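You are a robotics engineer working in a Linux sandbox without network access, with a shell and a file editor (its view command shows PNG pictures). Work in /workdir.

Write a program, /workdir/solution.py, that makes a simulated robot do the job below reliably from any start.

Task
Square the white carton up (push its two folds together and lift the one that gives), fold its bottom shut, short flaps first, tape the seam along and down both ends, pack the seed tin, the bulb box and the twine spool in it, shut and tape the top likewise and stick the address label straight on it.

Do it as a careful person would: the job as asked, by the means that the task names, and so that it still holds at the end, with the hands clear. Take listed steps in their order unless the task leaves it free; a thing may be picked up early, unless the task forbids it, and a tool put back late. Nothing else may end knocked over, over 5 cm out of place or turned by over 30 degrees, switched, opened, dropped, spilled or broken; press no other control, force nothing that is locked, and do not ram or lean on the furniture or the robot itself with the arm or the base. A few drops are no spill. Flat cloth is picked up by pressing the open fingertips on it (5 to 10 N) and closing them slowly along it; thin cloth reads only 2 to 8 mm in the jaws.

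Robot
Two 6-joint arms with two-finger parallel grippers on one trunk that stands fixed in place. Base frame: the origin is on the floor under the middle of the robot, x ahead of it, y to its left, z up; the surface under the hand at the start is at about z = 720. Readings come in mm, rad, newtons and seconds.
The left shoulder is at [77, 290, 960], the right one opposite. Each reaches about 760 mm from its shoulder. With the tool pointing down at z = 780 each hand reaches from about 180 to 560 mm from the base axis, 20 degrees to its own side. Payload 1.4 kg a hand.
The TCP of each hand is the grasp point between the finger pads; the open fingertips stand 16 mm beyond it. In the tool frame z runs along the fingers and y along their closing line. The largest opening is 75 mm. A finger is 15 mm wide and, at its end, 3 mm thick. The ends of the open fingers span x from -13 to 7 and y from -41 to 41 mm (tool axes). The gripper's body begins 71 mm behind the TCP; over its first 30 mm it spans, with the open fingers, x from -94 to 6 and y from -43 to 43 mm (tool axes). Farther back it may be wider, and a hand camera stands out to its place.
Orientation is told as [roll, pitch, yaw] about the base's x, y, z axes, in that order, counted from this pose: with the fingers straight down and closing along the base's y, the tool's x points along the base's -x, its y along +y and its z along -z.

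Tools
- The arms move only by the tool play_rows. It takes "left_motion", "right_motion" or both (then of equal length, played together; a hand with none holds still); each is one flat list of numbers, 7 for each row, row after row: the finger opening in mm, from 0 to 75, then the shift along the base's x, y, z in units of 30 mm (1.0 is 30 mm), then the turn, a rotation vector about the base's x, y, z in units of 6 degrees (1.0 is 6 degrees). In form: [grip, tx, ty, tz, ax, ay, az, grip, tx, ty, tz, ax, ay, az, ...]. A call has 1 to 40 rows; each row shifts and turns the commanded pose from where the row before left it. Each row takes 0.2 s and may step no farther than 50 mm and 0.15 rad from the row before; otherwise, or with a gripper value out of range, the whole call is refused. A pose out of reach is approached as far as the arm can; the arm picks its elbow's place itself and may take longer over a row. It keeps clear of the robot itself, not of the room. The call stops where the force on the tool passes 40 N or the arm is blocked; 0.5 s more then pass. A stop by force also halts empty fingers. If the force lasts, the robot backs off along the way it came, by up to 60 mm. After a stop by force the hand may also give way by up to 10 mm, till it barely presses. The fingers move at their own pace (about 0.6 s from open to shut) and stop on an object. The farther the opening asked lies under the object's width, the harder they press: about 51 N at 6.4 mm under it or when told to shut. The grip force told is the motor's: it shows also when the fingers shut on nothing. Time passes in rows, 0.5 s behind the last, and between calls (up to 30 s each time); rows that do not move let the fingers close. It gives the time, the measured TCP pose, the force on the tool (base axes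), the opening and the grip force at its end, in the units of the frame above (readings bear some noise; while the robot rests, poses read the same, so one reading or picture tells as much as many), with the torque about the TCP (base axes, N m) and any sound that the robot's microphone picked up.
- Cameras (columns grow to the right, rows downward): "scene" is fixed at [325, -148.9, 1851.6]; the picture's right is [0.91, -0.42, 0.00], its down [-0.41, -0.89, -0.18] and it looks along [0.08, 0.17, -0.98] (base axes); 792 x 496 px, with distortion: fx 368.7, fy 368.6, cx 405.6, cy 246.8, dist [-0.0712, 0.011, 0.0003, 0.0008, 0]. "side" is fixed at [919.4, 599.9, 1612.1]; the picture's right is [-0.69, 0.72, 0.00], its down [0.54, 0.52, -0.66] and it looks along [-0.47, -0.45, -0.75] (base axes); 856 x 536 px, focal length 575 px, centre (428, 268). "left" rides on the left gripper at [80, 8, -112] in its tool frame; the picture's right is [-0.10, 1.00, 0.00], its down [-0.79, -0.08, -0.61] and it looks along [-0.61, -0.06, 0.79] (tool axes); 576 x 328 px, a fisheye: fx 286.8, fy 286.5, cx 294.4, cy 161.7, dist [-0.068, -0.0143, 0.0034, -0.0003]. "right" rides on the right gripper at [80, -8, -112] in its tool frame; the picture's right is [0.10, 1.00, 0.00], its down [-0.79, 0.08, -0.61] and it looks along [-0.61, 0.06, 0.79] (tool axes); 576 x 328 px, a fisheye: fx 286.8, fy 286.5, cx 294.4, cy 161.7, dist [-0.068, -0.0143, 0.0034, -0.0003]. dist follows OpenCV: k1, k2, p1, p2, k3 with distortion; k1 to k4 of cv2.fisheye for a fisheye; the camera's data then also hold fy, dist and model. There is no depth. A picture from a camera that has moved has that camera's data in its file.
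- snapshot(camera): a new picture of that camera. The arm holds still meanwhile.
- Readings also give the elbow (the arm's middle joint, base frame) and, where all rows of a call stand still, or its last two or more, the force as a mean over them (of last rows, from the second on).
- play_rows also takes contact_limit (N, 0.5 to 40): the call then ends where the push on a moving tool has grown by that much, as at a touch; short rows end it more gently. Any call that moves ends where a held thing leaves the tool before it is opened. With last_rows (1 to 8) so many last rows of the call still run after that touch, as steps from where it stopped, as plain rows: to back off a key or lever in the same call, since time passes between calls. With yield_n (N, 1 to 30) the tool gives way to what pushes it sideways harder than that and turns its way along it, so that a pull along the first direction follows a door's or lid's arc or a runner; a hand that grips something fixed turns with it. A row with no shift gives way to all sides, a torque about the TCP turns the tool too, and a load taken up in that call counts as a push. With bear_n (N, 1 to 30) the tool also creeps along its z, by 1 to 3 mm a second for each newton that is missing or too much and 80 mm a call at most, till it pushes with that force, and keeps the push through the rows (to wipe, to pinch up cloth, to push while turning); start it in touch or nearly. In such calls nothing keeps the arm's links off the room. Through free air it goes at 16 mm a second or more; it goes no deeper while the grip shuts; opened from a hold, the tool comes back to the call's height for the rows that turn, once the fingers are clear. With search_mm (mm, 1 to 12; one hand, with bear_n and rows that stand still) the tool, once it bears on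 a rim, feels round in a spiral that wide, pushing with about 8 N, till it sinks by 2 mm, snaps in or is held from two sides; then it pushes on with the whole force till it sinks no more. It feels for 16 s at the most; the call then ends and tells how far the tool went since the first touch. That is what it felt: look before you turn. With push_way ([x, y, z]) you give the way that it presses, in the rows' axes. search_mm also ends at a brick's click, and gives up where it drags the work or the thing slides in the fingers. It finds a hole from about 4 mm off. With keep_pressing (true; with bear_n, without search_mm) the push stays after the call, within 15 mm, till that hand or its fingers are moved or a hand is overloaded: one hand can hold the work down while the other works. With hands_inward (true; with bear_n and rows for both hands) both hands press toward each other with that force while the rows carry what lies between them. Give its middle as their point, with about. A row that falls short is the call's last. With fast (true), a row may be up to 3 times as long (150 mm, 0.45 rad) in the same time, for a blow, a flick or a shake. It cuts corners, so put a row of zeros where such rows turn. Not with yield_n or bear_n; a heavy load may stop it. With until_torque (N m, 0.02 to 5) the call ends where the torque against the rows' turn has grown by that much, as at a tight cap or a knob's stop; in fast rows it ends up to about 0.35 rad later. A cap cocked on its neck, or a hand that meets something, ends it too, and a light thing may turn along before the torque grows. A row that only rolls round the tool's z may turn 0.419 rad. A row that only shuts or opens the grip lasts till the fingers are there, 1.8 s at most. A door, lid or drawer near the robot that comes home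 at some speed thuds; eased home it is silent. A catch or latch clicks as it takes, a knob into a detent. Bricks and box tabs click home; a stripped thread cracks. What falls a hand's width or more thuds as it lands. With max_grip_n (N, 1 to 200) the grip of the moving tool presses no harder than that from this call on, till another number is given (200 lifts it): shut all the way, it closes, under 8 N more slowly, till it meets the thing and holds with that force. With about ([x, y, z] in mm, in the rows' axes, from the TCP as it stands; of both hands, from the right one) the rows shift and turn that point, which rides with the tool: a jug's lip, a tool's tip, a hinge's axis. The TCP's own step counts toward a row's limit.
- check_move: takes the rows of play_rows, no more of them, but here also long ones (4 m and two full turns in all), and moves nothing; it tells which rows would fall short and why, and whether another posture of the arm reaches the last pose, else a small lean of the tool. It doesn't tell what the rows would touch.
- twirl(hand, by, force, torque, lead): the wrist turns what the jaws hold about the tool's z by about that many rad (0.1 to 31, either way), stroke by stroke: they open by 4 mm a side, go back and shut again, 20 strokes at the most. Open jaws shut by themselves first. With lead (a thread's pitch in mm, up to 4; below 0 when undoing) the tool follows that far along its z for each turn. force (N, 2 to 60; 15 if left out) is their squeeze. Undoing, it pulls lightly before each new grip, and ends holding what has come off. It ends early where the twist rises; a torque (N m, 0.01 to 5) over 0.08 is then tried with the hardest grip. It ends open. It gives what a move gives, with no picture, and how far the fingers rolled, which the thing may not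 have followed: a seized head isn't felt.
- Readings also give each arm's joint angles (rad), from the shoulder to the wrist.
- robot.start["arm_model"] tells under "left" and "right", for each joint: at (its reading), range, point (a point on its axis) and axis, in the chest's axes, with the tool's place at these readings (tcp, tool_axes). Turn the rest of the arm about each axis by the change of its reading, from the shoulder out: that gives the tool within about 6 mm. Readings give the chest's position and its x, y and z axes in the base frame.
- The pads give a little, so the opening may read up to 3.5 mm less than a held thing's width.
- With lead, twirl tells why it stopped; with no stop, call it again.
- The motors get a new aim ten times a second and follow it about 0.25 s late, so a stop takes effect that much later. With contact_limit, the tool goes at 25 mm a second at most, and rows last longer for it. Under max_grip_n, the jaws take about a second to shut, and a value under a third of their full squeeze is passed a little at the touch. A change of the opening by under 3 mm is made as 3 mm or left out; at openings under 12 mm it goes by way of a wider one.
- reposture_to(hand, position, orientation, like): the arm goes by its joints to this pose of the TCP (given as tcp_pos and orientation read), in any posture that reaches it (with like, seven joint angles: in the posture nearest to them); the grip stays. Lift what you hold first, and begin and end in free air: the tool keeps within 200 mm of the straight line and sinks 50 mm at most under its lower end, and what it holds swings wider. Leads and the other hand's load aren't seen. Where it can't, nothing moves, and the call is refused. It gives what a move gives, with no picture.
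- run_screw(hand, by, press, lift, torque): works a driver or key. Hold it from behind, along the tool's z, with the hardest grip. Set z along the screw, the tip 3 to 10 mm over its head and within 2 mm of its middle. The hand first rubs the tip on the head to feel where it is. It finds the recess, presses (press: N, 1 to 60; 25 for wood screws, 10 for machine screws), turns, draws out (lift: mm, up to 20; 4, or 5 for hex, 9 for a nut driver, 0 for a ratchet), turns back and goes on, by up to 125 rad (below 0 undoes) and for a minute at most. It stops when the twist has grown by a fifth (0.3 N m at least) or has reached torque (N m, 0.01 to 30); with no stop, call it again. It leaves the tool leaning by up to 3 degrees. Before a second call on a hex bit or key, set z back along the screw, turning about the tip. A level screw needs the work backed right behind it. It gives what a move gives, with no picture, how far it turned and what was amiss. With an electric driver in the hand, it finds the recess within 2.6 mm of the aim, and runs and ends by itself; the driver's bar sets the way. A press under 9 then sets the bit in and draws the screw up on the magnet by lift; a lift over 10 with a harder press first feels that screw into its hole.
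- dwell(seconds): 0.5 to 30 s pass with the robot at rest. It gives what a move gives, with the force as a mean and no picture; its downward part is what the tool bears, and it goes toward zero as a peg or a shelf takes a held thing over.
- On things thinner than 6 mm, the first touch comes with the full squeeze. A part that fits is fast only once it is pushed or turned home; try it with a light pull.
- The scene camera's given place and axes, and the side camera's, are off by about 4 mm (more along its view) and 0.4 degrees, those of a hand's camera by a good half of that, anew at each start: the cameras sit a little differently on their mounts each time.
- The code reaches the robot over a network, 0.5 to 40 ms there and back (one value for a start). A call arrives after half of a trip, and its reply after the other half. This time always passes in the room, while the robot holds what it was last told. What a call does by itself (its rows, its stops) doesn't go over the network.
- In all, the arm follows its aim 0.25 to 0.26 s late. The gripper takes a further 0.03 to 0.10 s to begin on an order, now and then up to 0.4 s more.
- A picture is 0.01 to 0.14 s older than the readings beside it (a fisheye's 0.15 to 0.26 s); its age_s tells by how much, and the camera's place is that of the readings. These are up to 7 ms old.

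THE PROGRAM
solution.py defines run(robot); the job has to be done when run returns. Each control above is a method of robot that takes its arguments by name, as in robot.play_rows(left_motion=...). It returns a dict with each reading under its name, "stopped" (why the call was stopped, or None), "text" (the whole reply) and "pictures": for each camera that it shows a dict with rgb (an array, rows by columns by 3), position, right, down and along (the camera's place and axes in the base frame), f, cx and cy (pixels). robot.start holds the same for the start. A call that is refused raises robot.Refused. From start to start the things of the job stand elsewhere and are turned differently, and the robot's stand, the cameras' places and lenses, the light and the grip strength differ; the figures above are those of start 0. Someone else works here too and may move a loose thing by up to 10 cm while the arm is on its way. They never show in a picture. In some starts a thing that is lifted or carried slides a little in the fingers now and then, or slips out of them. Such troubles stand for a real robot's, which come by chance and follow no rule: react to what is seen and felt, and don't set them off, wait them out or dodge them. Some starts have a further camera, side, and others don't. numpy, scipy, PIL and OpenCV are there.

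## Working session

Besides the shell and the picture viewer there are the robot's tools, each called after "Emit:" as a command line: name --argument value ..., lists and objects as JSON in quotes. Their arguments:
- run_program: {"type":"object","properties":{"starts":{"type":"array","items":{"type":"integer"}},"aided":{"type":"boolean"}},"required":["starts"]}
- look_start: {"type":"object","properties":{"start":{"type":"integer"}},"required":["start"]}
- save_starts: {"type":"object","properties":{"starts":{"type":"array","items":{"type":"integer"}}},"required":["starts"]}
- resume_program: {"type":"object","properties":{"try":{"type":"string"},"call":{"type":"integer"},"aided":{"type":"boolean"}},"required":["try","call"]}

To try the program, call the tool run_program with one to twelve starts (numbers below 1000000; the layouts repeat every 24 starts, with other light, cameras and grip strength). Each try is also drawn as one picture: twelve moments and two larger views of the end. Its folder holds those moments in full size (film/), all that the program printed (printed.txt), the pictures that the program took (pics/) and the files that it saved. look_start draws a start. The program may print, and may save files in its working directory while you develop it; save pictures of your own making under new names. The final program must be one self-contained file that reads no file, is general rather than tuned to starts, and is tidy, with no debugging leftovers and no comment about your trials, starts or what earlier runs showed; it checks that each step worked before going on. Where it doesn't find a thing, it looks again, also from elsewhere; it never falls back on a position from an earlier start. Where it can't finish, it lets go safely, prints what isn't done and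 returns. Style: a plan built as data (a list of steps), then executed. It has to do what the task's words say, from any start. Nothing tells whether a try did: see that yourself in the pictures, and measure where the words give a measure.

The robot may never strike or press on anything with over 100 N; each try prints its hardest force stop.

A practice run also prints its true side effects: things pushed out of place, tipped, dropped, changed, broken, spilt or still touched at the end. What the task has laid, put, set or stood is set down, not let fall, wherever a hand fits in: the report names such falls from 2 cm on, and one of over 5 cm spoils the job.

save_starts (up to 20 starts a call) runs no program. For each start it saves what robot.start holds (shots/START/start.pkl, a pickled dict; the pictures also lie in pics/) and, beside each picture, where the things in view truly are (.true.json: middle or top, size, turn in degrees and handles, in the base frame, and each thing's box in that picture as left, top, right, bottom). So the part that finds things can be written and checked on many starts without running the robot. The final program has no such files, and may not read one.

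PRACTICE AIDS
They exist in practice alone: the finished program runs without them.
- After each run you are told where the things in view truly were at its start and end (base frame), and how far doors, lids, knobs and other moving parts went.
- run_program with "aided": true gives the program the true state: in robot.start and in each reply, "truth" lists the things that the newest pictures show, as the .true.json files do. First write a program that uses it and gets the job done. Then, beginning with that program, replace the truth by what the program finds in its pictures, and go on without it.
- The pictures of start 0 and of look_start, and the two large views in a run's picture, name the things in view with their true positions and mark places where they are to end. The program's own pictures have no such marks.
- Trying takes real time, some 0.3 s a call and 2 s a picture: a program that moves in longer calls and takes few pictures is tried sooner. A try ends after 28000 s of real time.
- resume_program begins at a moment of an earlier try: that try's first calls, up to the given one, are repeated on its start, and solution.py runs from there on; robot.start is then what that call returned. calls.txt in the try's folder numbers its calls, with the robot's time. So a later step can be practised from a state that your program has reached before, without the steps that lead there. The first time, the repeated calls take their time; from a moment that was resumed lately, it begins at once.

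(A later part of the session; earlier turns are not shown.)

```bash
cd /workdir; cat dev/src/30_flat.py dev/src/50_job.py dev/build.py dev/harness.py dev/common.py
```

```text
# ---------------------------------------------------------------- the flat carton, and calibration on it
# Its frame: x from the fold that stays on the table to the fold that gives, y toward the top flaps.

def flat_features():
    """Points on the flat carton's outline and dark lines: place, outward normal, is it a line."""
    lines = [((-180, -42), (-180, 42), -X, 0), ((180.3, -45), (180.3, 45), X, 0), ((-31, -40), (-31, 40), X, 1)]
    for s in (1, -1):
        lines += [((-172, s * 122.6), (-38, s * 122.6), s * Y, 0), ((-24, s * 126.7), (172, s * 126.7), s * Y, 0),
                  ((-176.9, s * 54), (-176.9, s * 118), -X, 0), ((177, s * 56), (177, s * 122), X, 0),
                  ((-31.1, s * 56), (-31.1, s * 118), X, 1),
                  ((-170, s * 46.8), (-40, s * 46.8), Y, 1), ((-20, s * 50.7), (170, s * 50.7), Y, 1)]
    rows = []
    for start, end, normal, dark in lines:
        for x, y in np.linspace(start, end, int(norm(np.subtract(end, start)) / 7)):
            rows.append([x, y, np.interp(x, [-180, -30], [7, 12.3]), *normal, dark])
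    rows = np.array(rows)
    return rows[:, :3], rows[:, 3:6], rows[:, 6] > 0


FLAT_POINTS, FLAT_NORMALS, FLAT_LINES = flat_features()
FLAT_SLOTS = FLAT_LINES & (abs(FLAT_POINTS[:, 1]) > 55)


def match_flat(picture, camera, flat, reach):
    """Where the flat carton's features show, within some pixels of where they are expected."""
    points, outward = carry(flat, FLAT_POINTS), FLAT_NORMALS @ flat[:3, :3].T
    values, pixels, normals, usable = picture.profiles(points, np.cross(outward, Z), outward, reach + 3, camera)
    strength = np.where(FLAT_LINES[:, None], (values[:, 24:] + values[:, :-24]) / 2 - values[:, 12:-12],
                        values[:, 10:-14] - values[:, 14:-10])
    best = strength.argmax(1)
    found = usable & (strength.max(1) > 2.5) & (best > 0) & (best < strength.shape[1] - 1)
    if reach > 6 or not picture.fisheye:
        found &= ~FLAT_LINES | FLAT_SLOTS
    else:   # a cut edge that faces the camera shows its thickness
        found &= FLAT_LINES | (((camera[:3, 3] - points) * outward).sum(1) < 0) | (FLAT_NORMALS[:, 1] != 0)
    return FLAT_POINTS[found], pixels[np.arange(len(best)), best + 12][found], normals[found]


def fit_flat(picture, poses, start, reaches):
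    """Fit numbers from which poses() makes the camera's and the flat carton's pose."""
    for reach in reaches:
        points, pixels, normals = match_flat(picture, *poses(start), reach)

        def misfit(x):
            camera, flat = poses(x)
            return np.r_[((picture.project(carry(flat, points), camera) - pixels) * normals).sum(1),
                         (x - start) * reach / 300]
        fit = least_squares(misfit, start, loss="cauchy", f_scale=reach / 6, max_nfev=15)
        start = fit.x
    return fit, int((abs(fit.fun[:-len(start)]) < 0.8).sum())


def find_flat(picture):
    """The flat carton's pose in a picture from above, or None."""
    xs, ys = np.arange(50, 900, 4.0), np.arange(-520, 520, 4.0)
    view = picture.colours(grid(shift(z=TABLE + 10), xs, ys)).min(2).astype(np.float32)
    view = cv2.GaussianBlur(np.log(view + 20), (0, 0), 0.8)
    slopes = [cv2.Sobel(view, -1, *order) / 8 for order in ((1, 0), (0, 1))]
    damping = np.hypot(*slopes) + 0.04
    layers = [slope / damping for slope in slopes] + [np.clip(4 * (cv2.medianBlur(view, 5) - view), 0, 0.5)]
    best = (-np.inf,)
    for yaw in range(-180, 180, 2):
        cells = np.round(carry(rz(yaw), FLAT_POINTS)[:, :2] / 4).astype(int) + 56
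        weights = np.c_[-carry(rz(yaw), FLAT_NORMALS)[:, :2] * ~FLAT_LINES[:, None], 3 * FLAT_SLOTS]
        score = 0
        for layer, weight in zip(layers, weights.T):
            kernel = np.zeros((113, 113), np.float32)
            np.add.at(kernel, (cells[:, 1], cells[:, 0]), weight)
            score = score + cv2.filter2D(layer, -1, kernel)
        row, column = np.unravel_index(score.argmax(), score.shape)
        best = max(best, (score.max(), xs[column], ys[row], yaw))
    fit, count = fit_flat(picture, lambda x: (picture.pose, on_table(*x)), np.array(best[1:]), (5, 3, 2))
    return on_table(*fit.x) if count > 90 else None


def locate_camera(picture, flat):
    """A hand camera's true pose from its view of the flat carton, and the weight of each direction; or None."""
    best = (0, None)
    for lean in [(0, 0)] + [(x, y) for x in (-4, 0, 4) for y in (-4, 0, 4) if x or y]:
        fit, count = fit_flat(picture, lambda x: (nudged(picture.pose, x), flat), np.array([0, 0, 0, *lean, 0.0]),
                              (28, 20, 12, 8, 5, 3, 2))
        if count > best[0]:
            best = count, fit
        if count > 150:
            break
    count, fit = best
    if count < 100:
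        return None
    spread = inverse(fit.jac.T @ fit.jac) + np.diag([0.6, 0.6, 0.6, 0.15, 0.15, 0.15]) ** 2
    return nudged(picture.pose, fit.x), np.linalg.cholesky(inverse(spread)).T


def fingertip_pixels(arm, picture, backdrop):
    """Where the tips of the open fingers show against the brightest backdrop seen."""
    tips = []
    for tip in ([6, -39.3, 15], [6, 39.3, 15]):
        u, v = picture.project(tip, arm.mount).astype(int)
        patch = cv2.resize(backdrop[v - 25:v + 45, u - 30:u + 30], None, fx=4, fy=4, interpolation=cv2.INTER_CUBIC)
        labels, _ = ndimage.label(patch < np.percentile(patch, [4, 60]).mean())
        rows, columns = np.nonzero(labels == np.bincount(labels[labels > 0]).argmax())
        end = rows < rows.min() + 12
        tips.append((tip, np.array([u - 30, v - 25]) + (np.array([columns[end].mean(), rows.min()]) - 1.5) / 4))
    return tips


def calibrate(arm, views, flat):
    """Fit the arm's errors to its camera's views (picture, joint angles) of the flat carton."""
    backdrop = np.max([picture.grey for picture, _ in views], 0)
    usable = ndimage.binary_erosion(backdrop > 0.55 * np.percentile(backdrop, 85), iterations=2).astype(np.uint8)
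    lens = views[0][0]
    tips = fingertip_pixels(arm, lens, backdrop)
    usual = np.array([1, 1, 1, 3, 3, 3, 12, 12, 8, 2.5, 2.5, 2.5, 0.3, 0.3, 0.3])
    sights = []

    def misfit(errors):
        mount = nudged(arm.mount, errors[9:])
        return np.concatenate([errors / usual] + [(lens.project(tip, mount) - pixel) / 0.7 for tip, pixel in tips]
                              + [weight @ difference(seen, arm.camera_pose(bent, errors))
                                 for bent, seen, weight in sights])
    for picture, bent in views:
        picture.usable, picture.pose = usable, arm.camera_pose(bent)
        found = locate_camera(picture, flat)
        if found:
            sights.append((bent, *found))
            arm.errors = least_squares(misfit, arm.errors, loss="soft_l1", f_scale=2).x
    return len(sights) >= 5 and np.median(abs(misfit(arm.errors))) < 2
# ---------------------------------------------------------------- the job

# Views of the flat carton for calibration: inward heading, tilt, roll, the camera's distance.
VIEWS = ((95, 40, -5, 400), (65, 30, 35, 350), (5, 55, 125, 390), (-20, 55, 175, 300),
         (-20, 30, 15, 360), (65, 10, -65, 370), (90, 50, -165, 400), (60, 55, -120, 380))


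class Job(Rig):
    """The steps of the job, and what is known about the things on the table."""

    def __init__(self, robot):
        super().__init__(robot)
        self.flat = None

    def park(self, *arms):
        self.move({arm: PARKED for arm in arms or self.arms}, speed=240)

    def begin(self):
        for arm in self.arms:
            self.anchor(arm, PARKED)

    def see_flat(self):
        for _ in range(3):
            self.flat = find_flat(self.scene())
            if self.flat is not None:
                return
            self.park()
        raise Failed("the flat carton is not to be seen")

    def calibrate_arms(self):
        self.see_flat()
        for arm in self.arms:
            views = []
            for heading, tilt, roll, distance in VIEWS:
                pose = tool((0, 0, 0), -arm.side * heading, tilt, -arm.side * roll)
                eye = self.flat[:3, 3] + 10 * Z - pose[:3, :3] @ unit([-0.42, 0, 0.9]) * distance
                q, margin = arm.solve(shift(*(eye - (pose @ arm.mount)[:3, 3])) @ pose)
                if margin > 0.04:
                    self.move({arm: q}, speed=240)
                    views.append((*self.glance(arm), arm.bent))
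            self.park(arm)
            if not calibrate(arm, views, self.flat):
                raise Failed(f"the {arm.name} arm could not be calibrated")
#!/usr/bin/env python3
"""build.py final | build.py dev [exp.py] [from=RUN:STEP] [until=STEP]"""
import sys,glob
src='\n\n'.join(open(f).read() for f in sorted(glob.glob('/workdir/dev/src/*.py')))
open('/workdir/dev/sol.py','w').write(src)
if len(sys.argv)>1:
    if sys.argv[1]=='dev':
        opt=dict(a.split('=',1) for a in sys.argv[2:] if '=' in a)
        src+='\n\nOPT=%r\n'%opt+open('/workdir/dev/harness.py').read()
        for a in sys.argv[2:]:
            if '=' not in a: src+='\n'+open(a).read()
    open('/workdir/solution.py','w').write(src)
compile(src,'solution.py','exec')
# ================= dev harness
import pickle, os, sys, traceback, copy
np.set_printoptions(precision=1,suppress=True,linewidth=200)
LOG=open('log.txt','w')
def log(*a):
    print(f'[{SPY.n} {SPY.t:.0f}s]',*a,file=LOG,flush=True)
class Spy:
    def __init__(s,robot): s.r=robot; s.start=robot.start; s.Refused=robot.Refused; s.n=0; s.t=0; s.truth={}; s.calls=[]; s.k=0; s.W=np.eye(4)
    def __getattr__(s,name):
        def call(**k):
            s.n+=1
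            try: r=getattr(s.r,name)(**k)
            except s.Refused as e: log('REFUSED',name,e); raise
            s.t=r.get('time_s',s.t)
            if name=='snapshot':
                s.fresh={t['name']:t for t in r.get('truth',[])}; s.truth.update(s.fresh)
            if r.get('stopped'): log('STOP',r['stopped'])
            if name!='snapshot':
                extra=[l for l in r['text'].split('\n') if not l.startswith(('left_','right_','time_s','chest','left joints','right joints','stops so far','stopped in'))]
                if extra: log('TEXT',extra)
            s.calls.append((s.n,name,k,{a:b for a,b in r.items() if a not in('pictures','text')}))
            return r
        return call
SPY=None
def tr(job,*names,cams=('scene','side'),tag=''):
    """picture(s) + truth in the program's frame"""
    from PIL import Image
    T={}
    for c in cams:
        r=SPY.snapshot(camera=c); T.update(SPY.fresh); d=r['pictures'][c]; im=d['rgb']
        if c in('scene','side'):
            p=Picture(d); ctr=np.array(FOCUS,float); u,v=p.project(ctr); h=p.focal[0]*FOCUS_R/norm(p.pose[:3,3]-ctr)
            up=p.project(ctr+[30,0,0])-[u,v]; ang=bearing(up)+90 if c=='scene' else 0
            M=cv2.getRotationMatrix2D((float(u),float(v)),float(ang),200/h); M[:,2]+=[200-u,200-v]; im=cv2.warpAffine(im,M,(400,400),flags=cv2.INTER_CUBIC)
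        else: im=im[::-1,::-1]
        os.makedirs('v',exist_ok=True); Image.fromarray(im).save(f'v/{SPY.k:03d}_{tag}_{c}.png')
    SPY.k+=1; out=[]
    for n,t in T.items():
        m=n.replace('white carton ','')
        if 'now' in t and 'angles' in names and abs(t['now'])>.5: out.append(''.join(w[0] for w in m.split()[:2])+f"={t['now']:g}")
    out.sort()
    for n,t in T.items():
        m=n.replace('white carton ','')
        if m in names: out.append(f"| {m} {carry(SPY.W,t.get('centre',t.get('top')))} yaw {t.get('yaw')} tilt {t.get('tilt')} {t.get('foot_top_z','')}"+(f" h{carry(SPY.W,t['handles'][0])}" if 'handles' in t else ''))
    log(f'#{SPY.k-1}',tag,*out); return T
FOCUS=[460,0,800]; FOCUS_R=290
def st(job,tag=''):
    log(tag,*[f'{a.name[0]} tip{a.tip} lag{a.lag} w{a.width} F{a.force};' for a in job.arms if norm(a.aim-PARKED)>.01])
def gauge(job):
    T=SPY.start.get('truth')
    if T:
        t={t['name']:t for t in T}['white carton inside']; F=shift(*t['top'][:2],TABLE)@rz(t['yaw'])@shift(75,44.3); SPY.W=job.flat@inverse(F)
    log('errors',job.left.errors,job.right.errors,'flat',job.flat[:2,3],bearing(job.flat[:,0]))
def run(robot):
    global SPY
    SPY=Spy(robot); steps=list(STEPS); first=0
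    if 'from' in OPT:
        d,k=OPT['from'].split(':'); first=int(k)
        state=pickle.load(open(f'/workdir/runs/{d}/state{first}.pkl','rb'))
        job=Job.__new__(Job); job.__dict__.update(state['job']); job.robot=SPY
        job.left,job.right=job.arms=Arm('left',1),Arm('right',-1)
        for a,s in zip(job.arms,state['arms']): a.__dict__.update({k:v for k,v in s.items() if k not in('friction','droop') or 'push' in s})
        SPY.n,SPY.W,SPY.t=state['n'],state['W'],state['t']
    else: job=Job(SPY)
    try:
        for i,step in enumerate(steps+[None]):
            if i<first: continue
            pickle.dump(dict(job={k:v for k,v in job.__dict__.items() if k not in('robot','left','right','arms')},arms=[a.__dict__ for a in job.arms],n=SPY.n,W=SPY.W,t=SPY.t),open(f'state{i}.pkl','wb'))
            if step is None or str(i)==OPT.get('until'): log('== end',i); break
            log('== step',i,step[0]); step[1](job,*step[2:])
    except Exception:
        log("EXC",[l.strip()[:110] for l in traceback.format_exc().split(chr(10)) if l.strip() and l.strip()[0] not in "~^"][-5:]); print('EXC')
    pickle.dump(SPY.calls,open('calls.pkl','wb'))
FOCUS=[490,30,860]; FOCUS_R=220
def look(j,tag='look'):
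    T=tr(j,'angles','inside',tag=tag,cams=('scene',)); t=T['white carton inside']
    w=([t['now'] for n,t in T.items() if n.endswith(('left wall','right wall'))]+[87.5])[0]
    return Carton(SPY.W@shift(*t['top'][:2],TABLE+126)@rz(t['yaw'])@shift(77*cos(w))@rz(180),180-w)
def pinch(C,i,b,along,heading,lean,r=40,out=0): return C.flap(i,b)@tool((0,along,r),heading,lean)@shift(z=-out)
def onflap(C,i,b,r,along=0,rest=0,peak=12):
    F=C.flap(i,b); return carry(F,[3,along,r]),-F[:3,0]*(230,320)[i%2]/r*np.clip((b-rest)/(peak-rest),0,1)
def reporter(j,D):
    def rep(tag,cams=('scene',)): log(tag,*[x for a in j.arms if norm(a.aim-PARKED)>.01 for x in (carry(inverse(D),a.tip),a.lag@D[:3,:3],a.width)]); return tr(j,'angles','inside',tag=tag,cams=cams)
    return rep
def chk(j,C,flaps,skip): pass
def grasp(phi,u,flip,deep=0): return shift(u-141,HANDLE,-deep)@rz(180*flip)@ry(-phi)@ry(180)
def gunat(D,s,z,th,y=0): return D@shift(s,y,z)@ry(-th)@rz(180)@rx(90)
def taper(j,D,g,off=(0,-3,12.5)):
    L,R=j.arms; L.held=moved(inverse(g),GUN_SHAPE); L.point=carry(inverse(g),[0,0,0]); ex=D[:3,0]; E=D@shift(*-np.array(off))
    def go(s,z,th,fz=0,fs=0,speed=40,tag=None):
        j.move({L:Order(gunat(E,s,z,th)@g,push=fs*ex-fz*Z),'rows':2},speed=speed)
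        G=inverse(E)@L.pose@inverse(g); out=[(s,z,th,fz,fs),'at',G[:3,3],round(bearing([-G[0,0],-G[2,0]]),1)]
        if tag:
            T=tr(j,'inside',tag=tag); [log(n,T[n]) for n in T if 'tape' in n and 'gun' not in n]
            if 'red tape gun' in T: out+=['t-m',(carry(SPY.W,T['red tape gun']['centre'])-carry(L.pose@inverse(g),[-141,50,0]))@D[:3,:3]]
        if tag or fz or fs: log(*out)
        if norm(G[:3,3]-[s,0,z])>22: raise Failed('off')
    return go
```

```bash
cd /workdir; for f in e5 e7 e15 e16 e17 e18 e19 e20 e21 e22; do echo "#### $f"; cat dev/$f.py; done
```

```text
#### e5
def drag(j):
  for N in (4,7):
    j.see_flat(); F=j.flat; G=on_table(520,40,-90); log('flat',F[:2,3],bearing(F[:,0]))
    if norm((G-F)[:2,3])<8: break
    spot={a:carry(inverse(F),F[:3,3]+[0,a.side*100,8]) for a in j.arms}
    way={a:unit(carry(G,spot[a])-carry(F,spot[a])) for a in j.arms}
    def hands(F,z,f=0,g=0): return {a:Order(tool(carry(F,spot[a])+z*Z,-a.side*28,20),0,-f*Z+g*way[a]) for a in j.arms}
    j.move({a:Order(a.joints_for(o.to)[0],0) for a,o in hands(F,120).items()},hands(F,15),{**hands(F,0,N),'speed':20}); st(j,'press')
    j.move({**hands(F,0,N,N*.5),'rows':2},hands(G,0,N,N*.5),speed=40); st(j,'dragged');tr(j,'inside',tag='drag',cams=('side',))
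    j.move(hands(G,0),hands(G,100)); j.park()
def hook(F,x,z,t,y=-40,w=70):
    # inner tip of the rear finger at (x,z); fingers lean toward -x
    return F@shift(x,y,z)@tool((0,0,0),180,t,-90)@shift(0,w/2,0)
def loosen(j):
    j.see_flat(); F=j.flat; L,R=j.arms; ex=F[:3,0]
    R.point=np.array([0,-35,16.])
    def rep(*a): log(*a,carry(inverse(F),L.tip),carry(inverse(F),R.tip),L.force,R.force)
    hl=lambda y,z: F@tool((-70,y,z),90,32,-90); hr=lambda x,z,t=17: hook(F,x,z,t)
    log(carry(inverse(F)@hr(195,0),[[0,-35,16],[0,35,16],[-94,0,-65]]))
    j.move({L:Order(L.joints_for(hl(-140,140))[0],0),R:Order(R.joints_for(hr(192,120))[0],70)},{L:hl(-140,30),R:hr(192,30)},{L:hl(-135,7.5),R:hr(192,8),'speed':50}); rep('down'); j.settle(L); rep('settled')
    j.move({L:hl(-118,7.5)},speed=15); rep('in')
    j.move({L:Order(hl(-118,4),push=-12*Z),R:Order(hr(190,1),push=-2*Z),'rows':4}); rep('pin'); tr(j,'inside',tag='pin',cams=('side',))
    d=-ex
    leg=lambda a,f:{R:Order(hr(28+150*cos(a),150*sin(a)-a*.1,np.interp(a,[0,30,90,140],[17,30,40,50])),push=f*d)}
    j.move({L:Order(hl(-118,4),push=-16*Z-2*d),R:Order(hr(176,1),push=6*d-1*Z),'rows':6}); rep('press')
    j.move(leg(7,5),leg(18,5),speed=25); rep('up'); tr(j,'angles','inside',cams=('side',))
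    j.move(*[leg(a,f) for a,f in ((32,4),(50,3))],speed=40); now=50
    for a,back in ((139,75),):
        j.move(*[leg(b,2) for b in np.linspace(now,a,5)[1:]],speed=70); T=tr(j,'angles',tag=f'a{a}',cams=('side',))
        j.move(*[leg(b,0) for b in np.linspace(a,back,5)[1:]],speed=70); now=back; rep('back'); tr(j,'angles',tag=f'back{back}',cams=('side',))
    j.move({R:shift(z=80)@R.goal}); tr(j,'angles',cams=('side',)); tr(j,'angles',cams=('side',))
    j.move({L:hl(-135,15)},{L:hl(-160,100)},speed=60); j.park();  tr(j,'angles','white carton',tag='free')


def grab(C,a,gap,p,yc=0,zc=0,f=0,beta=35):
    # C: frame of the carton's middle, x toward the right wall, y away from the robot, z up
    P=C@shift(-a.side*(105+gap),yc,zc)@rx(90-p)@tool((0,0,0),90-a.side*90,90-beta)
    return Order(P,72,f*a.side*C[:3,0])
def tip(j):
  for attempt in range(1):
    T=tr(j,'white carton','angles'); t=T['white carton']; L,R=j.arms; R.point=16*Z
    if t['tilt']>45: return
    C=SPY.W@shift(*t['centre'][:2],TABLE+76)@rz(t['yaw'])
    both=lambda C,gap,f=0,dx=0:{a:grab(C@shift(dx),a,gap,24,0,8,f) for a in j.arms}
    j.move({a:Order(a.joints_for(shift(z=160)@o.to)[0],72) for a,o in both(C,50,dx=16).items()})
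    j.move(both(C,40,dx=16),{**both(C,3,dx=16),'speed':40},{**both(C,0,14,dx=16),'rows':4}); st(j,'held'); C=C@shift(16)
    G=shift(450,0,TABLE+126)@rz(-90)@rx(-90)
    for u in (0,10,20,30,45,60,75,90):
        P=nudged(C,difference(C,G)*u/90); P[2,3]=TABLE+76*cos(u)+127*sin(u)+22
        j.move(both(P,0,14),speed=50); log(u,L.lag,R.lag); tr(j,'angles','white carton',tag='turn')
        if norm(L.tip-R.tip)<195: break
    else: P=shift(z=4)@G; j.move(both(P,0,14),speed=20)
    j.move({**both(P,0,0),'rows':3},both(P,45),speed=30); tr(j,'angles','white carton',tag='set',cams=('side',))
    j.move(both(shift(-20,0,30)@P,80)); j.park()
    tr(j,'white carton','angles',tag='end')
STEPS=[('begin',Job.begin),('cal',Job.calibrate_arms),('gauge',gauge),('drag',drag),('loosen',loosen),('tip',tip)]
#### e7
def pinch(C,a,p,corner=90,out=0,up=-8,grip=None):
    # C: carton frame; hand on the bottom short flap, p = pitch relative to the tube's axis
    return Order(C@rx(90)@shift(-a.side*105)@ry(90-corner)@shift(0,-97,up)@tool((0,0,0),90,90-p)@shift(z=-out),grip)
def stand(j):
    T=tr(j,'white carton','angles'); t=T['white carton']; L,R=j.arms; R.point=16*Z; w=79
    B=SPY.W@shift(*t['centre'][:2],TABLE+1.5)@rz(t['yaw'])
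    C0=B@shift(75*cos(w),0,75*sin(w))@rx(-90); C=B@shift(0,0,75)@rx(-90)
    for a in j.arms:
        for out in (0,50):
            q,m=a.joints_for(pinch(C0,a,27,w,out).to); log(m,gap(a.shape(q,40),carton_panels(C0,w)))
    j.move({a:Order(a.joints_for(shift(0,a.side*60,130)@pinch(C0,a,40,w,70).to)[0],40) for a in j.arms},{a:pinch(C0,a,30,w,50) for a in j.arms},{**{a:pinch(C0,a,27,w) for a in j.arms},'speed':50})
    j.move({**{a:Order(None,0) for a in j.arms},'rows':6},max_grip_n=25); st(j,'held'); tr(j,'angles','white carton',tag='held',cams=('side',))
    G=shift(450,0,TABLE+126)@rz(-90)@rx(-179.9)
    def at(u,h=6):
        P=nudged(C,difference(C,G)*u/90); P[2,3]=TABLE+76*cos(u)+127*sin(u)+h; return P
    for a in j.arms: a.load=(0.85,np.array([0,0,100.]))
    for u in (0,15,30,48):
        j.move({a:pinch(at(u),a,27) for a in j.arms},speed=50); log(u,L.lag,R.lag); tr(j,'angles','white carton',tag='turn',cams=('side',))
    j.move({a:pinch(at(48,0),a,27) for a in j.arms},speed=30)
    for a in j.arms:
        j.move({a:Order(None,25),'rows':3},{a:pinch(at(48,0),a,-20)},speed=100); j.move({a:Order(None,0),'rows':6}); st(j)
    tr(j,'angles','white carton',tag='re',cams=('side',))
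    for u in (60,75,90):
        j.move({a:pinch(at(u),a,-20) for a in j.arms},speed=50); log(u,L.lag,R.lag); tr(j,'angles','white carton',tag='turn',cams=('side',))
    for a in j.arms: a.load=(0,np.array([0,0,100.]))
    j.move({a:pinch(at(90,0),a,-20) for a in j.arms},{**{a:Order(None,50) for a in j.arms},'rows':3},speed=30); j.move({a:shift(z=50)@pinch(at(90,0),a,-30).to for a in j.arms}); j.park(); tr(j,'angles','white carton',tag='free')
STEPS=[('x',None)]*5+[('stand',stand)]
#### e15
FOCUS=[480,30,860]; FOCUS_R=220
def pinch(C,a,p,corner=90,out=0,up=-8,grip=None):
    return Order(C@rx(90)@shift(-a.side*105)@ry(90-corner)@shift(0,-97,up)@tool((0,0,0),90,90-p)@shift(z=-out),grip)
def seam(j,tag='look'):
    T=tr(j,'angles','inside',tag=tag); t=T['white carton inside']
    w=([t['now'] for n,t in T.items() if n.endswith(('left wall','right wall'))]+[87.5])[0]
    return SPY.W@shift(*t['top'][:2],TABLE+176.5)@rz(t['yaw'])@shift(77*cos(w))@rz(180)
def turn(j):
    L,R=j.arms; C=shift(436.8,1.7,TABLE+126)@rz(-89)@rx(180); G=shift(490,30,TABLE+126)@rz(38-180)@rx(180)
    at=lambda u,z=0:shift(z=z)@nudged(C,difference(C,G)*u); p={L:-42,R:-20}
    both=lambda C,**k:{a:pinch(C,a,p[a],**k) for a in j.arms}
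    j.move({a:Order(a.joints_for(o.to)[0],40) for a,o in both(C,out=60).items()},{**both(C),'speed':50})
    j.move({**{a:Order(None,0) for a in j.arms},'rows':6},max_grip_n=25)
    for a in j.arms: a.load=(0.85,np.array([0,0,100.]))
    j.move(*[both(at(u,8)) for u in np.linspace(0,1,7)],speed=60); st(j); log([a.joints_for(a.goal)[1] for a in j.arms])
    for a in j.arms: a.load=(0,np.array([0,0,100.]))
    j.move(both(G),{**{a:Order(None,60) for a in j.arms},'rows':3},speed=30); j.move({L:pinch(G,L,-45,out=60),R:nudged(R.goal,np.r_[0,0,50,20*sin(38),-20*cos(38),0])}); j.park(); seam(j)
def onflap(D,side,b,r,along=0,rest=0):
    W=D@rz(side); half,dz,M=((106.5,-3.5,230),(77,0,320))[side//90%2]
    n=np.array([cos(b),0,sin(b)]); p=np.array([half-r*sin(b),along,dz+r*cos(b)])+3*n
    return carry(W,p),-W[:3,:3]@n*M/r*np.clip((b-rest)/(12+.75*rest),0,1)
def reporter(j,D):
    def rep(tag,cams=('scene',)): log(tag,*[x for a in j.arms for x in (carry(inverse(D),a.tip),a.lag@D[:3,:3])]); return tr(j,'angles','inside',tag=tag,cams=cams)
    return rep
def brace(j):
    L,R=j.arms; D=seam(j); h=bearing(D[:,0]); rep=reporter(j,D)
    G=lambda out=0:D@shift(-50,-77,45)@tool((0,0,0),0,66)@shift(z=-out)
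    def push(side,b,y,rest=0): p,f=onflap(D,side,b,60,y*cos(side),rest); return Order(tool(p,h-90,np.interp(y,[-55,0,35],[52,35,22]) if b>20 else 52),0,f)
    both=lambda o:{L:o,R:Order(G(),push=-o.push*[.7,.7,0])}
    j.move({R:Order(R.joints_for(shift(z=60)@G())[0],40),L:Order(L.joints_for(shift(z=45)@push(0,-25,-55).to)[0],0)},{R:G(),L:push(0,-18,-55),'speed':50})
    j.move({R:Order(None,0),'rows':6},max_grip_n=25); rep('grip')
    for bs in (((0,-55),(12,-55),(25,-55)),((45,-45),(65,-30),(85,-15),(110,-15))): j.move(*[both(push(0,*b)) for b in bs],speed=50); rep('far')
    j.move(*[both(push(0,b,-15,110)) for b in (80,50)],{L:shift(z=70)@push(0,50,-15).to},{L:shift(z=45)@push(180,-25,25).to},{L:push(180,-18,25)})
    for bs in (((0,25),(12,25),(25,20)),((45,15),(65,10),(85,10),(110,10))): j.move(*[both(push(180,*b)) for b in bs],speed=50); rep('near')
    j.move(*[both(push(180,b,10,110)) for b in (80,50)],{L:shift(z=70)@push(180,50,10).to},{R:Order(None,40),'rows':3},{R:shift(z=60)@G()}); j.park()
def fold(j):
    L,R=j.arms; D=seam(j); h=bearing(D[:,0]); rep=reporter(j,D)
    def near(b): p,f=onflap(D,180,b,45,25,55); return Order(tool(p,h+10,58),0,f)
    def far(b,r=58,extra=0): p,f=onflap(D,0,b,r,10,55); return Order(tool(p,h-90,30)@shift(y=-39),75,f-extra*Z)
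    L.point=np.array([0,39,16.])
    j.move({a:Order(a.joints_for(shift(z=60)@o.to)[0],o.grip) for a,o in ((L,far(45)),(R,near(35)))},{L:far(45),R:near(40)})
    j.move(*[{L:far(b),R:near(c)} for b,c in ((50,60),(55,80),(62,98))],speed=50); rep('half')
    j.move({L:far(75,62)},{L:far(85,67)},{L:far(94,67)},speed=40); rep('both'); L.point=16*Z
    def G(b,out=0): return D@shift(-70,-77)@rx(-b)@shift(z=40)@tool((0,0,0),0,70)@shift(z=-out)
    j.move({L:far(94,67,3.5),R:near(70).to},{R:shift(*D[:3,:3]@[-90,0,30])@near(70).to},{R:Order(G(0,60),30)},{R:G(0),'speed':50}); j.move({R:Order(None,0),'rows':6},max_grip_n=40); rep('grip')
    for bs in ((15,30),(50,70)): j.move(*[{R:Order(G(b),push=-1*Z)} for b in bs],speed=60); rep('roll',('scene','side'))
    def left(b,r=60,rest=0): p,f=onflap(D,90,b,r,0,rest); return Order(tool(p,h-90,55),0,f)
    j.move({L:shift(z=110)@L.goal},{L:Order(shift(z=50)@left(-20).to,0)},{L:left(-15)}); rep('out')
    for bs in ((0,12,30),(45,60,75,90)): j.move(*[{L:left(b),R:Order(G(65),push=-left(b).push*[.6,.6,0])} for b in bs],speed=40); rep('left')
    j.move(*[{L:left(b).to} for b in (70,50,25)],{L:shift(z=60)@left(25).to},{R:G(50)},{R:G(36)},{R:Order(None,20),'rows':3},{R:G(36,70)},speed=80); j.park(); seam(j)
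STEPS=[('x',None)]*6+[('turn',turn),('brace',brace),('fold',fold)]
#### e16
FOCUS=[490,30,860]; FOCUS_R=220
def look(j,tag='look'):
    T=tr(j,'angles','inside',tag=tag,cams=('scene',)); t=T['white carton inside']
    w=([t['now'] for n,t in T.items() if n.endswith(('left wall','right wall'))]+[87.5])[0]
    return Carton(SPY.W@shift(*t['top'][:2],TABLE+126)@rz(t['yaw'])@shift(77*cos(w))@rz(180),180-w)
def pinch(C,i,b,along,heading,lean,r=40,out=0): return C.flap(i,b)@tool((0,along,r),heading,lean)@shift(z=-out)
def onflap(C,i,b,r,along=0,rest=0,peak=12):
    F=C.flap(i,b); return carry(F,[3,along,r]),-F[:3,0]*(230,320)[i%2]/r*np.clip((b-rest)/(peak-rest),0,1)
def reporter(j,D):
    def rep(tag,cams=('scene',)): log(tag,*[x for a in j.arms if norm(a.aim-PARKED)>.01 for x in (carry(inverse(D),a.tip),a.lag@D[:3,:3],a.width)]); return tr(j,'angles','inside',tag=tag,cams=cams)
    return rep
def chk(j,C,flaps,skip): pass
def crease(j):
    L,R=j.arms; C=look(j); rep=reporter(j,C.seam)
    for i,s,al,lean in ((FAR,-1,10,35),(NEAR,1,0,25)):
        G=lambda b,out=0:pinch(C,i,b,al*s,90*s,lean,out=out)
        j.move({L:Order(L.joints_for(G(0,50))[0],50)},{L:G(0),'speed':60}); j.move({L:Order(None,0),'rows':6},max_grip_n=40); rep('grip')
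        j.move(*[{L:Order(G(b),push=-2*Z)} for b in (10,20,35,47)],speed=70); rep('roll'); chk(j,C,(47,0,47*(i>0),0),[i])
        j.move({L:G(38)},{L:G(22)},{L:Order(None,24),'rows':3},{L:G(22,50)},speed=90); rep('free')
    j.park()
def fold(j):
    L,R=j.arms; C=look(j); D=C.seam; h=bearing(D[:,0]); rep=reporter(j,D)
    def near(b): p,f=onflap(C,NEAR,b,45,-5,22,50); return Order(tool(p,h+5,58),0,f)
    def far(b,r=58,extra=0): p,f=onflap(C,FAR,b,r,5,22,50); return Order(tool(p,h-90,30)@shift(y=-39),75,f-extra*Z)
    L.point=np.array([0,39,16.])
    j.move({a:Order(a.joints_for(shift(z=z)@o.to)[0],o.grip) for a,o,z in ((L,far(5),30),(R,near(0),50))},{L:far(5),R:near(0)})
    j.move(*[{L:far(b),R:near(c)} for b,c in ((22,22),(35,40),(50,60),(58,80),(62,98))],speed=50); rep('half'); chk(j,C,(62,0,98,0),[0,2])
    j.move({L:far(75,62)},{L:far(85,67)},{L:far(96,67)},speed=40); rep('both'); L.point=16*Z; chk(j,C,(96,0,98,0),[0,2])
    G=lambda b,out=0:pinch(C,RIGHT,b,-70,90,70,out=out)
    j.move({L:far(96,67,3.5),R:near(70).to},{R:shift(*D[:3,:3]@[-90,0,30])@near(70).to},{R:Order(G(0,60),30)},{R:G(0),'speed':50}); j.move({R:Order(None,0),'rows':6},max_grip_n=40); rep('grip'); chk(j,C,(96,0,96,0),[0,3])
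    for bs in ((15,30),(45,60)): j.move(*[{R:Order(G(b),push=-1*Z)} for b in bs],speed=60); rep('roll',('scene','side')); chk(j,C,(96,0,96,bs[1]),[0,2])
    def left(b,r=60): p,f=onflap(C,LEFT,b,r,20); return Order(tool(p,h-90,55),0,f)
    j.move({L:L.goal@shift(z=-60)},{L:shift(z=50)@L.goal@shift(z=-60)},{L:Order(shift(z=50)@left(-20).to,0)},{L:left(-15)}); rep('out')
    for bs in ((0,12,30),(45,60,75,90)): j.move(*[{L:left(b),R:Order(G(60),push=-left(b).push*[.6,.6,0])} for b in bs],speed=40); rep('left')
    j.move(*[{L:left(b).to} for b in (70,50,25)],{L:shift(z=60)@left(25).to},{R:G(45)},{R:G(30)},{R:Order(None,20),'rows':3},{R:G(30,70)},speed=80); j.park(); look(j)
STEPS=[('x',None)]*7+[('crease',crease),('fold',fold)]
#### e17
def leftflap(j):
    L,R=j.arms; C=look(j); rep=reporter(j,C.seam)
    G=lambda b,out=0:pinch(C,LEFT,b,72,-90,70,48,out)
    j.move({R:Order(R.joints_for(G(0,90))[0],30)},{R:G(0,50)},{R:G(0),'speed':50}); j.move({R:Order(None,0),'rows':6},max_grip_n=40); rep('grip')
    j.move(*[{R:Order(G(b),push=-2*Z)} for b in (15,30,50,70)],speed=60); rep('roll')
    j.move({R:G(50)},{R:G(36)},{R:Order(None,20),'rows':3},{R:G(36,90)},speed=80); j.park(); look(j)
def take(j,G,g):
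    L=j.left; P=G@g; log('margin',L.joints_for(P)[1])
    j.move({L:Order(L.joints_for(shift(z=90)@P)[0],50)},{L:shift(z=40)@P}); j.settle(L); j.move({L:P},speed=60); j.settle(L); st(j,'at')
    j.move({L:Order(None,0),'rows':6},max_grip_n=200); st(j,'shut')
def put(j,G,g):
    L=j.left; P=G@g; log('margin',L.joints_for(P)[1])
    j.move({L:shift(z=70)@P},{L:shift(z=15)@P}); L.load=(0,np.zeros(3)); j.move({L:P,'speed':25},{L:Order(None,50),'rows':4},{L:shift(z=90)@P})
def regrasp(j):
    L,R=j.arms; G=SPY.W@shift(598,292,749)@rz(7)@shift(141,-50); g=grasp(15,-65,0); g2=grasp(-5,-45,1)
    take(j,G,g); L.load=(4,carry(inverse(g),[-125,42,0])); j.move({L:shift(z=70)@G@g},speed=50); st(j,'lift')
    G2=shift(505,400,749)@rz(-62)@shift(191,-HANDLE); put(j,G2,g); tr(j,'red tape gun',tag='put'); log('want',carry(G2,[-141,50,0]))
    take(j,G2,g2); L.load=(4,carry(inverse(g2),[-125,42,0])); j.move({L:shift(z=60)@G2@g2},{L:shift(-80,20,150)@G2@g2},speed=80); st(j,'lift')
STEPS=[('x',None)]*9+[('leftflap',leftflap),('regrasp',regrasp)]
#### e18
FOCUS=[520,30,900]; FOCUS_R=190
def need(T,low):
    if any(t['now']<low for n,t in T.items() if n.endswith(('front bottom flap','back bottom flap'))): raise Failed('flaps')
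def deepen(j):
    L,R=j.arms; C=look(j); D=C.seam; h=bearing(D[:,0]); rep=reporter(j,D)
    def at(b,dz=0,k=1):
        legs={}
        for a,i,al,hd,t in ((R,RIGHT,10,0,55),(L,LEFT,-10,-90,50)):
            p,f=onflap(C,i,b,55,al,25,55); legs[a]=Order(tool(p+dz*Z,h+hd,t),0,f*k)
        return legs
    j.move({a:Order(a.joints_for(o.to)[0],0) for a,o in at(10,50).items()},at(10),*[{**at(b),'speed':40} for b in (30,42,55)]); rep('deep')
    j.move(*[at(b) for b in (68,80,95)],speed=40); need(rep('deep',('scene','side')),80)
    j.move(*[at(b,0,0) for b in (70,50,30)],at(30,50,0)); j.park(); look(j)
def hold(j):
    L,R=j.arms; j.C=C=look(j); D=C.seam; rep=reporter(j,D)
    def roof(b,f,dz=0): return Order(D@tool((-80,0,60*cos(b)+2+dz),0,55),min(75,2*(78-60*sin(b))-2),-f*Z)
    j.move({R:Order(R.joints_for(roof(30,0,50).to)[0],75)},{R:roof(30,0,15)}); rep('over')
    j.move(*[{R:roof(b,f)} for b,f in ((40,1),(50,3),(60,6),(70,9),(80,11),(90,13))],speed=30); need(rep('shut',('scene','side')),80); j.C=tuple(look(j))
def tape(j):
    L,R=j.arms; C=Carton(*j.C); D=C.seam; ex=D[:3,0]; rep=reporter(j,D)
    g=grasp(-5,-45,1); L.point=carry(inverse(g),[0,0,0])
    def go(s,z,th,fz=0,fs=0,speed=40,tag=None):
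        j.move({L:Order(gunat(D,s,z-10,th,3)@g,push=fs*ex-fz*Z),'rows':2},speed=speed)
        G=inverse(D)@L.pose@inverse(g); log((s,z,th,fz,fs),'at',G[:3,3],'th',round(bearing([-G[0,0],-G[2,0]]),1),'F',L.force@D[:3,:3],'R',carry(inverse(D),R.tip))
        if tag:
            T=tr(j,'angles','inside',tag=tag); [log(n,T[n]) for n in T if 'tape' in n and 'gun' not in n]
            if 'red tape gun' in T: log('   true-model',(carry(SPY.W,T['red tape gun']['centre'])-carry(L.pose@inverse(g),[-141,50,0]))@D[:3,:3])
    j.move({L:L.joints_for(gunat(D,100,110,40,100)@g)[0]}); go(-20,60,45,speed=100); go(-20,30,45,tag='above')
    go(-20,10,45,5,speed=15); go(10,10,45,5); go(50,10,45,5,tag='50'); go(100,10,30,5); go(117,5,25,3,-2,tag='edge'); go(117,-20,25,0,-4); go(117,-45,25,0,-4,tag='down'); go(117,-45,55,0,-4,tag='cut'); go(150,-45,55,tag='off'); go(150,80,55,tag='up')
    j.move({R:shift(z=70)@R.goal}); rep('free',('scene','side'))
STEPS=[('x',None)]*10+[('deepen',deepen),('regrasp',regrasp),('hold',hold),('tape',tape)]
#### e19
FOCUS=[520,30,880]; FOCUS_R=170
def finish(go):
    go(60,12,45,5); go(104,12,25,5); go(104,14,25); go(126,14,20); go(126,-6,20); go(120,-6,20,0,-5,speed=20); go(120,-30,20,0,-5); go(120,-55,20,0,-5)
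    for th in (35,48,60): go(120,-52,th,0,-4)
    go(160,-45,60); go(160,80,55,speed=100,tag='up')
def peek(j,C):
    L,R=j.arms; rng=np.random.default_rng(0); best=(0,); W=C.wall(FAR); home=L.aim
    for _ in range(6000):
        q=home+rng.normal(size=6)*[.4,.4,.4,.6,.8,.8]
        if (q<JOINT_LOW+.1).any() or (q>JOINT_HIGH-.1).any() or q[2]<.6: continue
        K=L.camera_pose(q); p=carry(inverse(K),W[:3,3]); e=unit(carry(inverse(W),K[:3,3]))
        if p[2]>0 and .35<p[0]/p[2]<1.1 and abs(p[1]/p[2])<.4 and e[0]>best[0] and all(gap(L.shape(home+(q-home)*u,21),C.panels()+[block(np.eye(4),(0,2000),(-900,900),(0,800)),block(np.eye(4),(720,2000),(-250,280),(0,1000))])>15 for u in (.3,.6,1)): best=(e[0],q)
    log('peek',best); j.move({L:best[1]}); j.wait(); tr(j,cams=('left',),tag='peek'); j.move({L:home})
def tape(j):
    L,R=j.arms; C=Carton(*j.C); D=C.seam; g=grasp(-5,-45,1); go=taper(j,D,g,(3,-3,11))
    j.move({L:L.joints_for(gunat(D,100,110,40,100)@g)[0]}); go(20,60,45,speed=100); go(20,20,45)
    go(20,12,45,5,speed=15); finish(go); peek(j,C)
def second(j):
    L,R=j.arms; C=Carton(*j.C); D=C.seam; g=grasp(-5,-45,1); go=taper(j,D,g,(-3,-3,11))
    H=lambda z:D@tool((-55,-60,z),48,75)
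    j.move({R:shift(z=40)@R.goal},{R:Order(H(30),0)},{R:Order(H(1),push=-15*Z),'speed':25})
    go(-140,70,70,speed=120); go(-135,-45,75,speed=100); go(-120,-45,75,0,5,speed=15,tag='first'); go(-120,0,75,0,5); go(-124,0,75); go(-124,18,70); go(-86,18,50); go(-86,12,50,5,tag='over'); go(-50,12,45,5); finish(taper(j,D,g,(3,-3,11)))
    j.move({R:H(50)}); j.park(R); tr(j,'angles',tag='end')
def away(j):
    L,R=j.arms; g2=grasp(-5,-45,1); G2=shift(505,400,749)@rz(-62)@shift(191,-HANDLE)
    j.move({L:L.joints_for(shift(-80,20,170)@G2@g2)[0]}); put(j,G2,g2); L.held=np.zeros((0,4)); L.point=16*Z; j.park(); look(j)
STEPS=[('x',None)]*13+[('tape',tape),('second',second),('away',away)]
#### e20
FOCUS=[480,0,850]; FOCUS_R=230
def spin(j):
    L,R=j.arms; C=look(j); D=C.seam; G=shift(470,0,D[2,3])@rz(90)
    def hands(u,z,f=0):
        P=nudged(D,difference(D,G)*u); Q=nudged(D,difference(D,G)*(u+.01))
        return {a:Order(tool(carry(P,[a.side*85,a.side*40,z]),-a.side*40,35),0,-f*Z+(.2*f*unit(carry(Q,[a.side*85,a.side*40,z])-carry(P,[a.side*85,a.side*40,z])) if u>0 else 0)) for a in j.arms}
    j.move({a:Order(a.joints_for(o.to)[0],0) for a,o in hands(0,50).items()},hands(0,15),{**hands(0,1,4),'speed':20})
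    j.move(*[hands(u,1,4) for u in (.02,.25,.5,.75,1)],speed=40); st(j); j.move(hands(1,40)); j.park(); look(j)
def flip(j):
    L,R=j.arms; C=look(j); P0=C.pose
    def both(P,gap=0,f=0,z=10):
        K=Carton(P); return {a:Order(K.wall(i)@shift(1.5+gap,0,z)@rx(-45*a.side)@tool((0,0,0),180,90),75,-f*K.wall(i)[:3,0]) for a,i in ((L,FAR),(R,NEAR))}
    j.move({a:Order(a.joints_for(shift(z=60)@o.to)[0],75) for a,o in both(P0,40).items()},both(P0,25),{**both(P0,0),'speed':30},{**both(P0,0,12),'rows':4}); st(j)
    for a in j.arms: a.load=(.85,16*Z)
    for u in (0,10,20,40,65,90,115,140,160):
        h=max(126*cos(u),-53*cos(u))+78*sin(u)+20
        P=shift(*P0[:2,3],TABLE+max(h,130))@ry(u)@rz(90); j.move(both(P,0,12),speed=50); log(u,L.lag,R.lag,'want',carry(P,[0,76.5,0])); tr(j,'white carton',cams=('side',),tag=f'u{u}')
        if norm(L.tip-R.tip)<195: return
STEPS=[('x',None)]*16+[('spin',spin),('flip',flip)]
#### e21
FOCUS=[480,0,850]; FOCUS_R=230
def flip(j):
    L,R=j.arms; C=look(j)
    def both(gap=0,f=0,dz=0):
        return {a:Order(shift(z=dz)@C.wall(i)@shift(1.5+gap,15*a.side,-35)@rx(-30*a.side)@tool((0,0,0),180,70-gap/2),0,-f*C.wall(i)[:3,0]) for a,i in ((L,FAR),(R,NEAR))}
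    j.move({a:Order(a.joints_for(o.to)[0],0) for a,o in both(50,0,60).items()},both(20),{**both(0),'speed':30},{**both(0,12),'rows':4}); st(j)
    for a in j.arms: a.load=(.85,16*Z)
    for dz in (8,16,24,32,40,50,50,25,10,-2):
        j.move(both(0,12,dz),speed=20); log(dz,L.lag,R.lag); tr(j,'white carton',cams=('side',),tag=f'u{dz}')
        if norm(L.tip-R.tip)<195: return
    for a in j.arms: a.load=(0,16*Z)
    j.move({**both(0,0,-2),'rows':3},both(40,0,20)); j.park(); tr(j,'white carton','angles')
STEPS=[('x',None)]*17+[('flip',flip)]
#### e22
FOCUS=[480,0,850]; FOCUS_R=230
def fr(j):
    L,R=j.arms
    for spin,lean,w in ((135,-35,0),(135,-20,0),(135,-35,60),(-45,15,0),(-45,15,60),(-45,35,60)):
        C=look(j)
        def both(gap=0,f=0,dz=0):
            return {a:Order(shift(z=dz)@C.wall(i)@shift(1.5+gap,0,25)@rx(spin*a.side)@tool((0,0,0),180,90-lean),w,-f*C.wall(i)[:3,0]) for a,i in ((L,FAR),(R,NEAR))}
        j.move({a:Order(a.joints_for(o.to)[0],w) for a,o in both(25,0,20).items()},{**both(0),'speed':30},{**both(0,10),'rows':4})
        for a in j.arms: a.load=(.85,16*Z)
        j.move(both(0,10,20),speed=20); j.wait(2); log(spin,lean,w,L.lag,R.lag); tr(j,'white carton',cams=('side',),tag=f'u{lean}')
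        for a in j.arms: a.load=(0,16*Z)
        j.move({**both(0,10),'speed':20},{**both(0),'rows':3},both(25,0,20))
        if (spin,w)==(135,60): j.park()
STEPS=[('x',None)]*17+[('fr',fr)]
```

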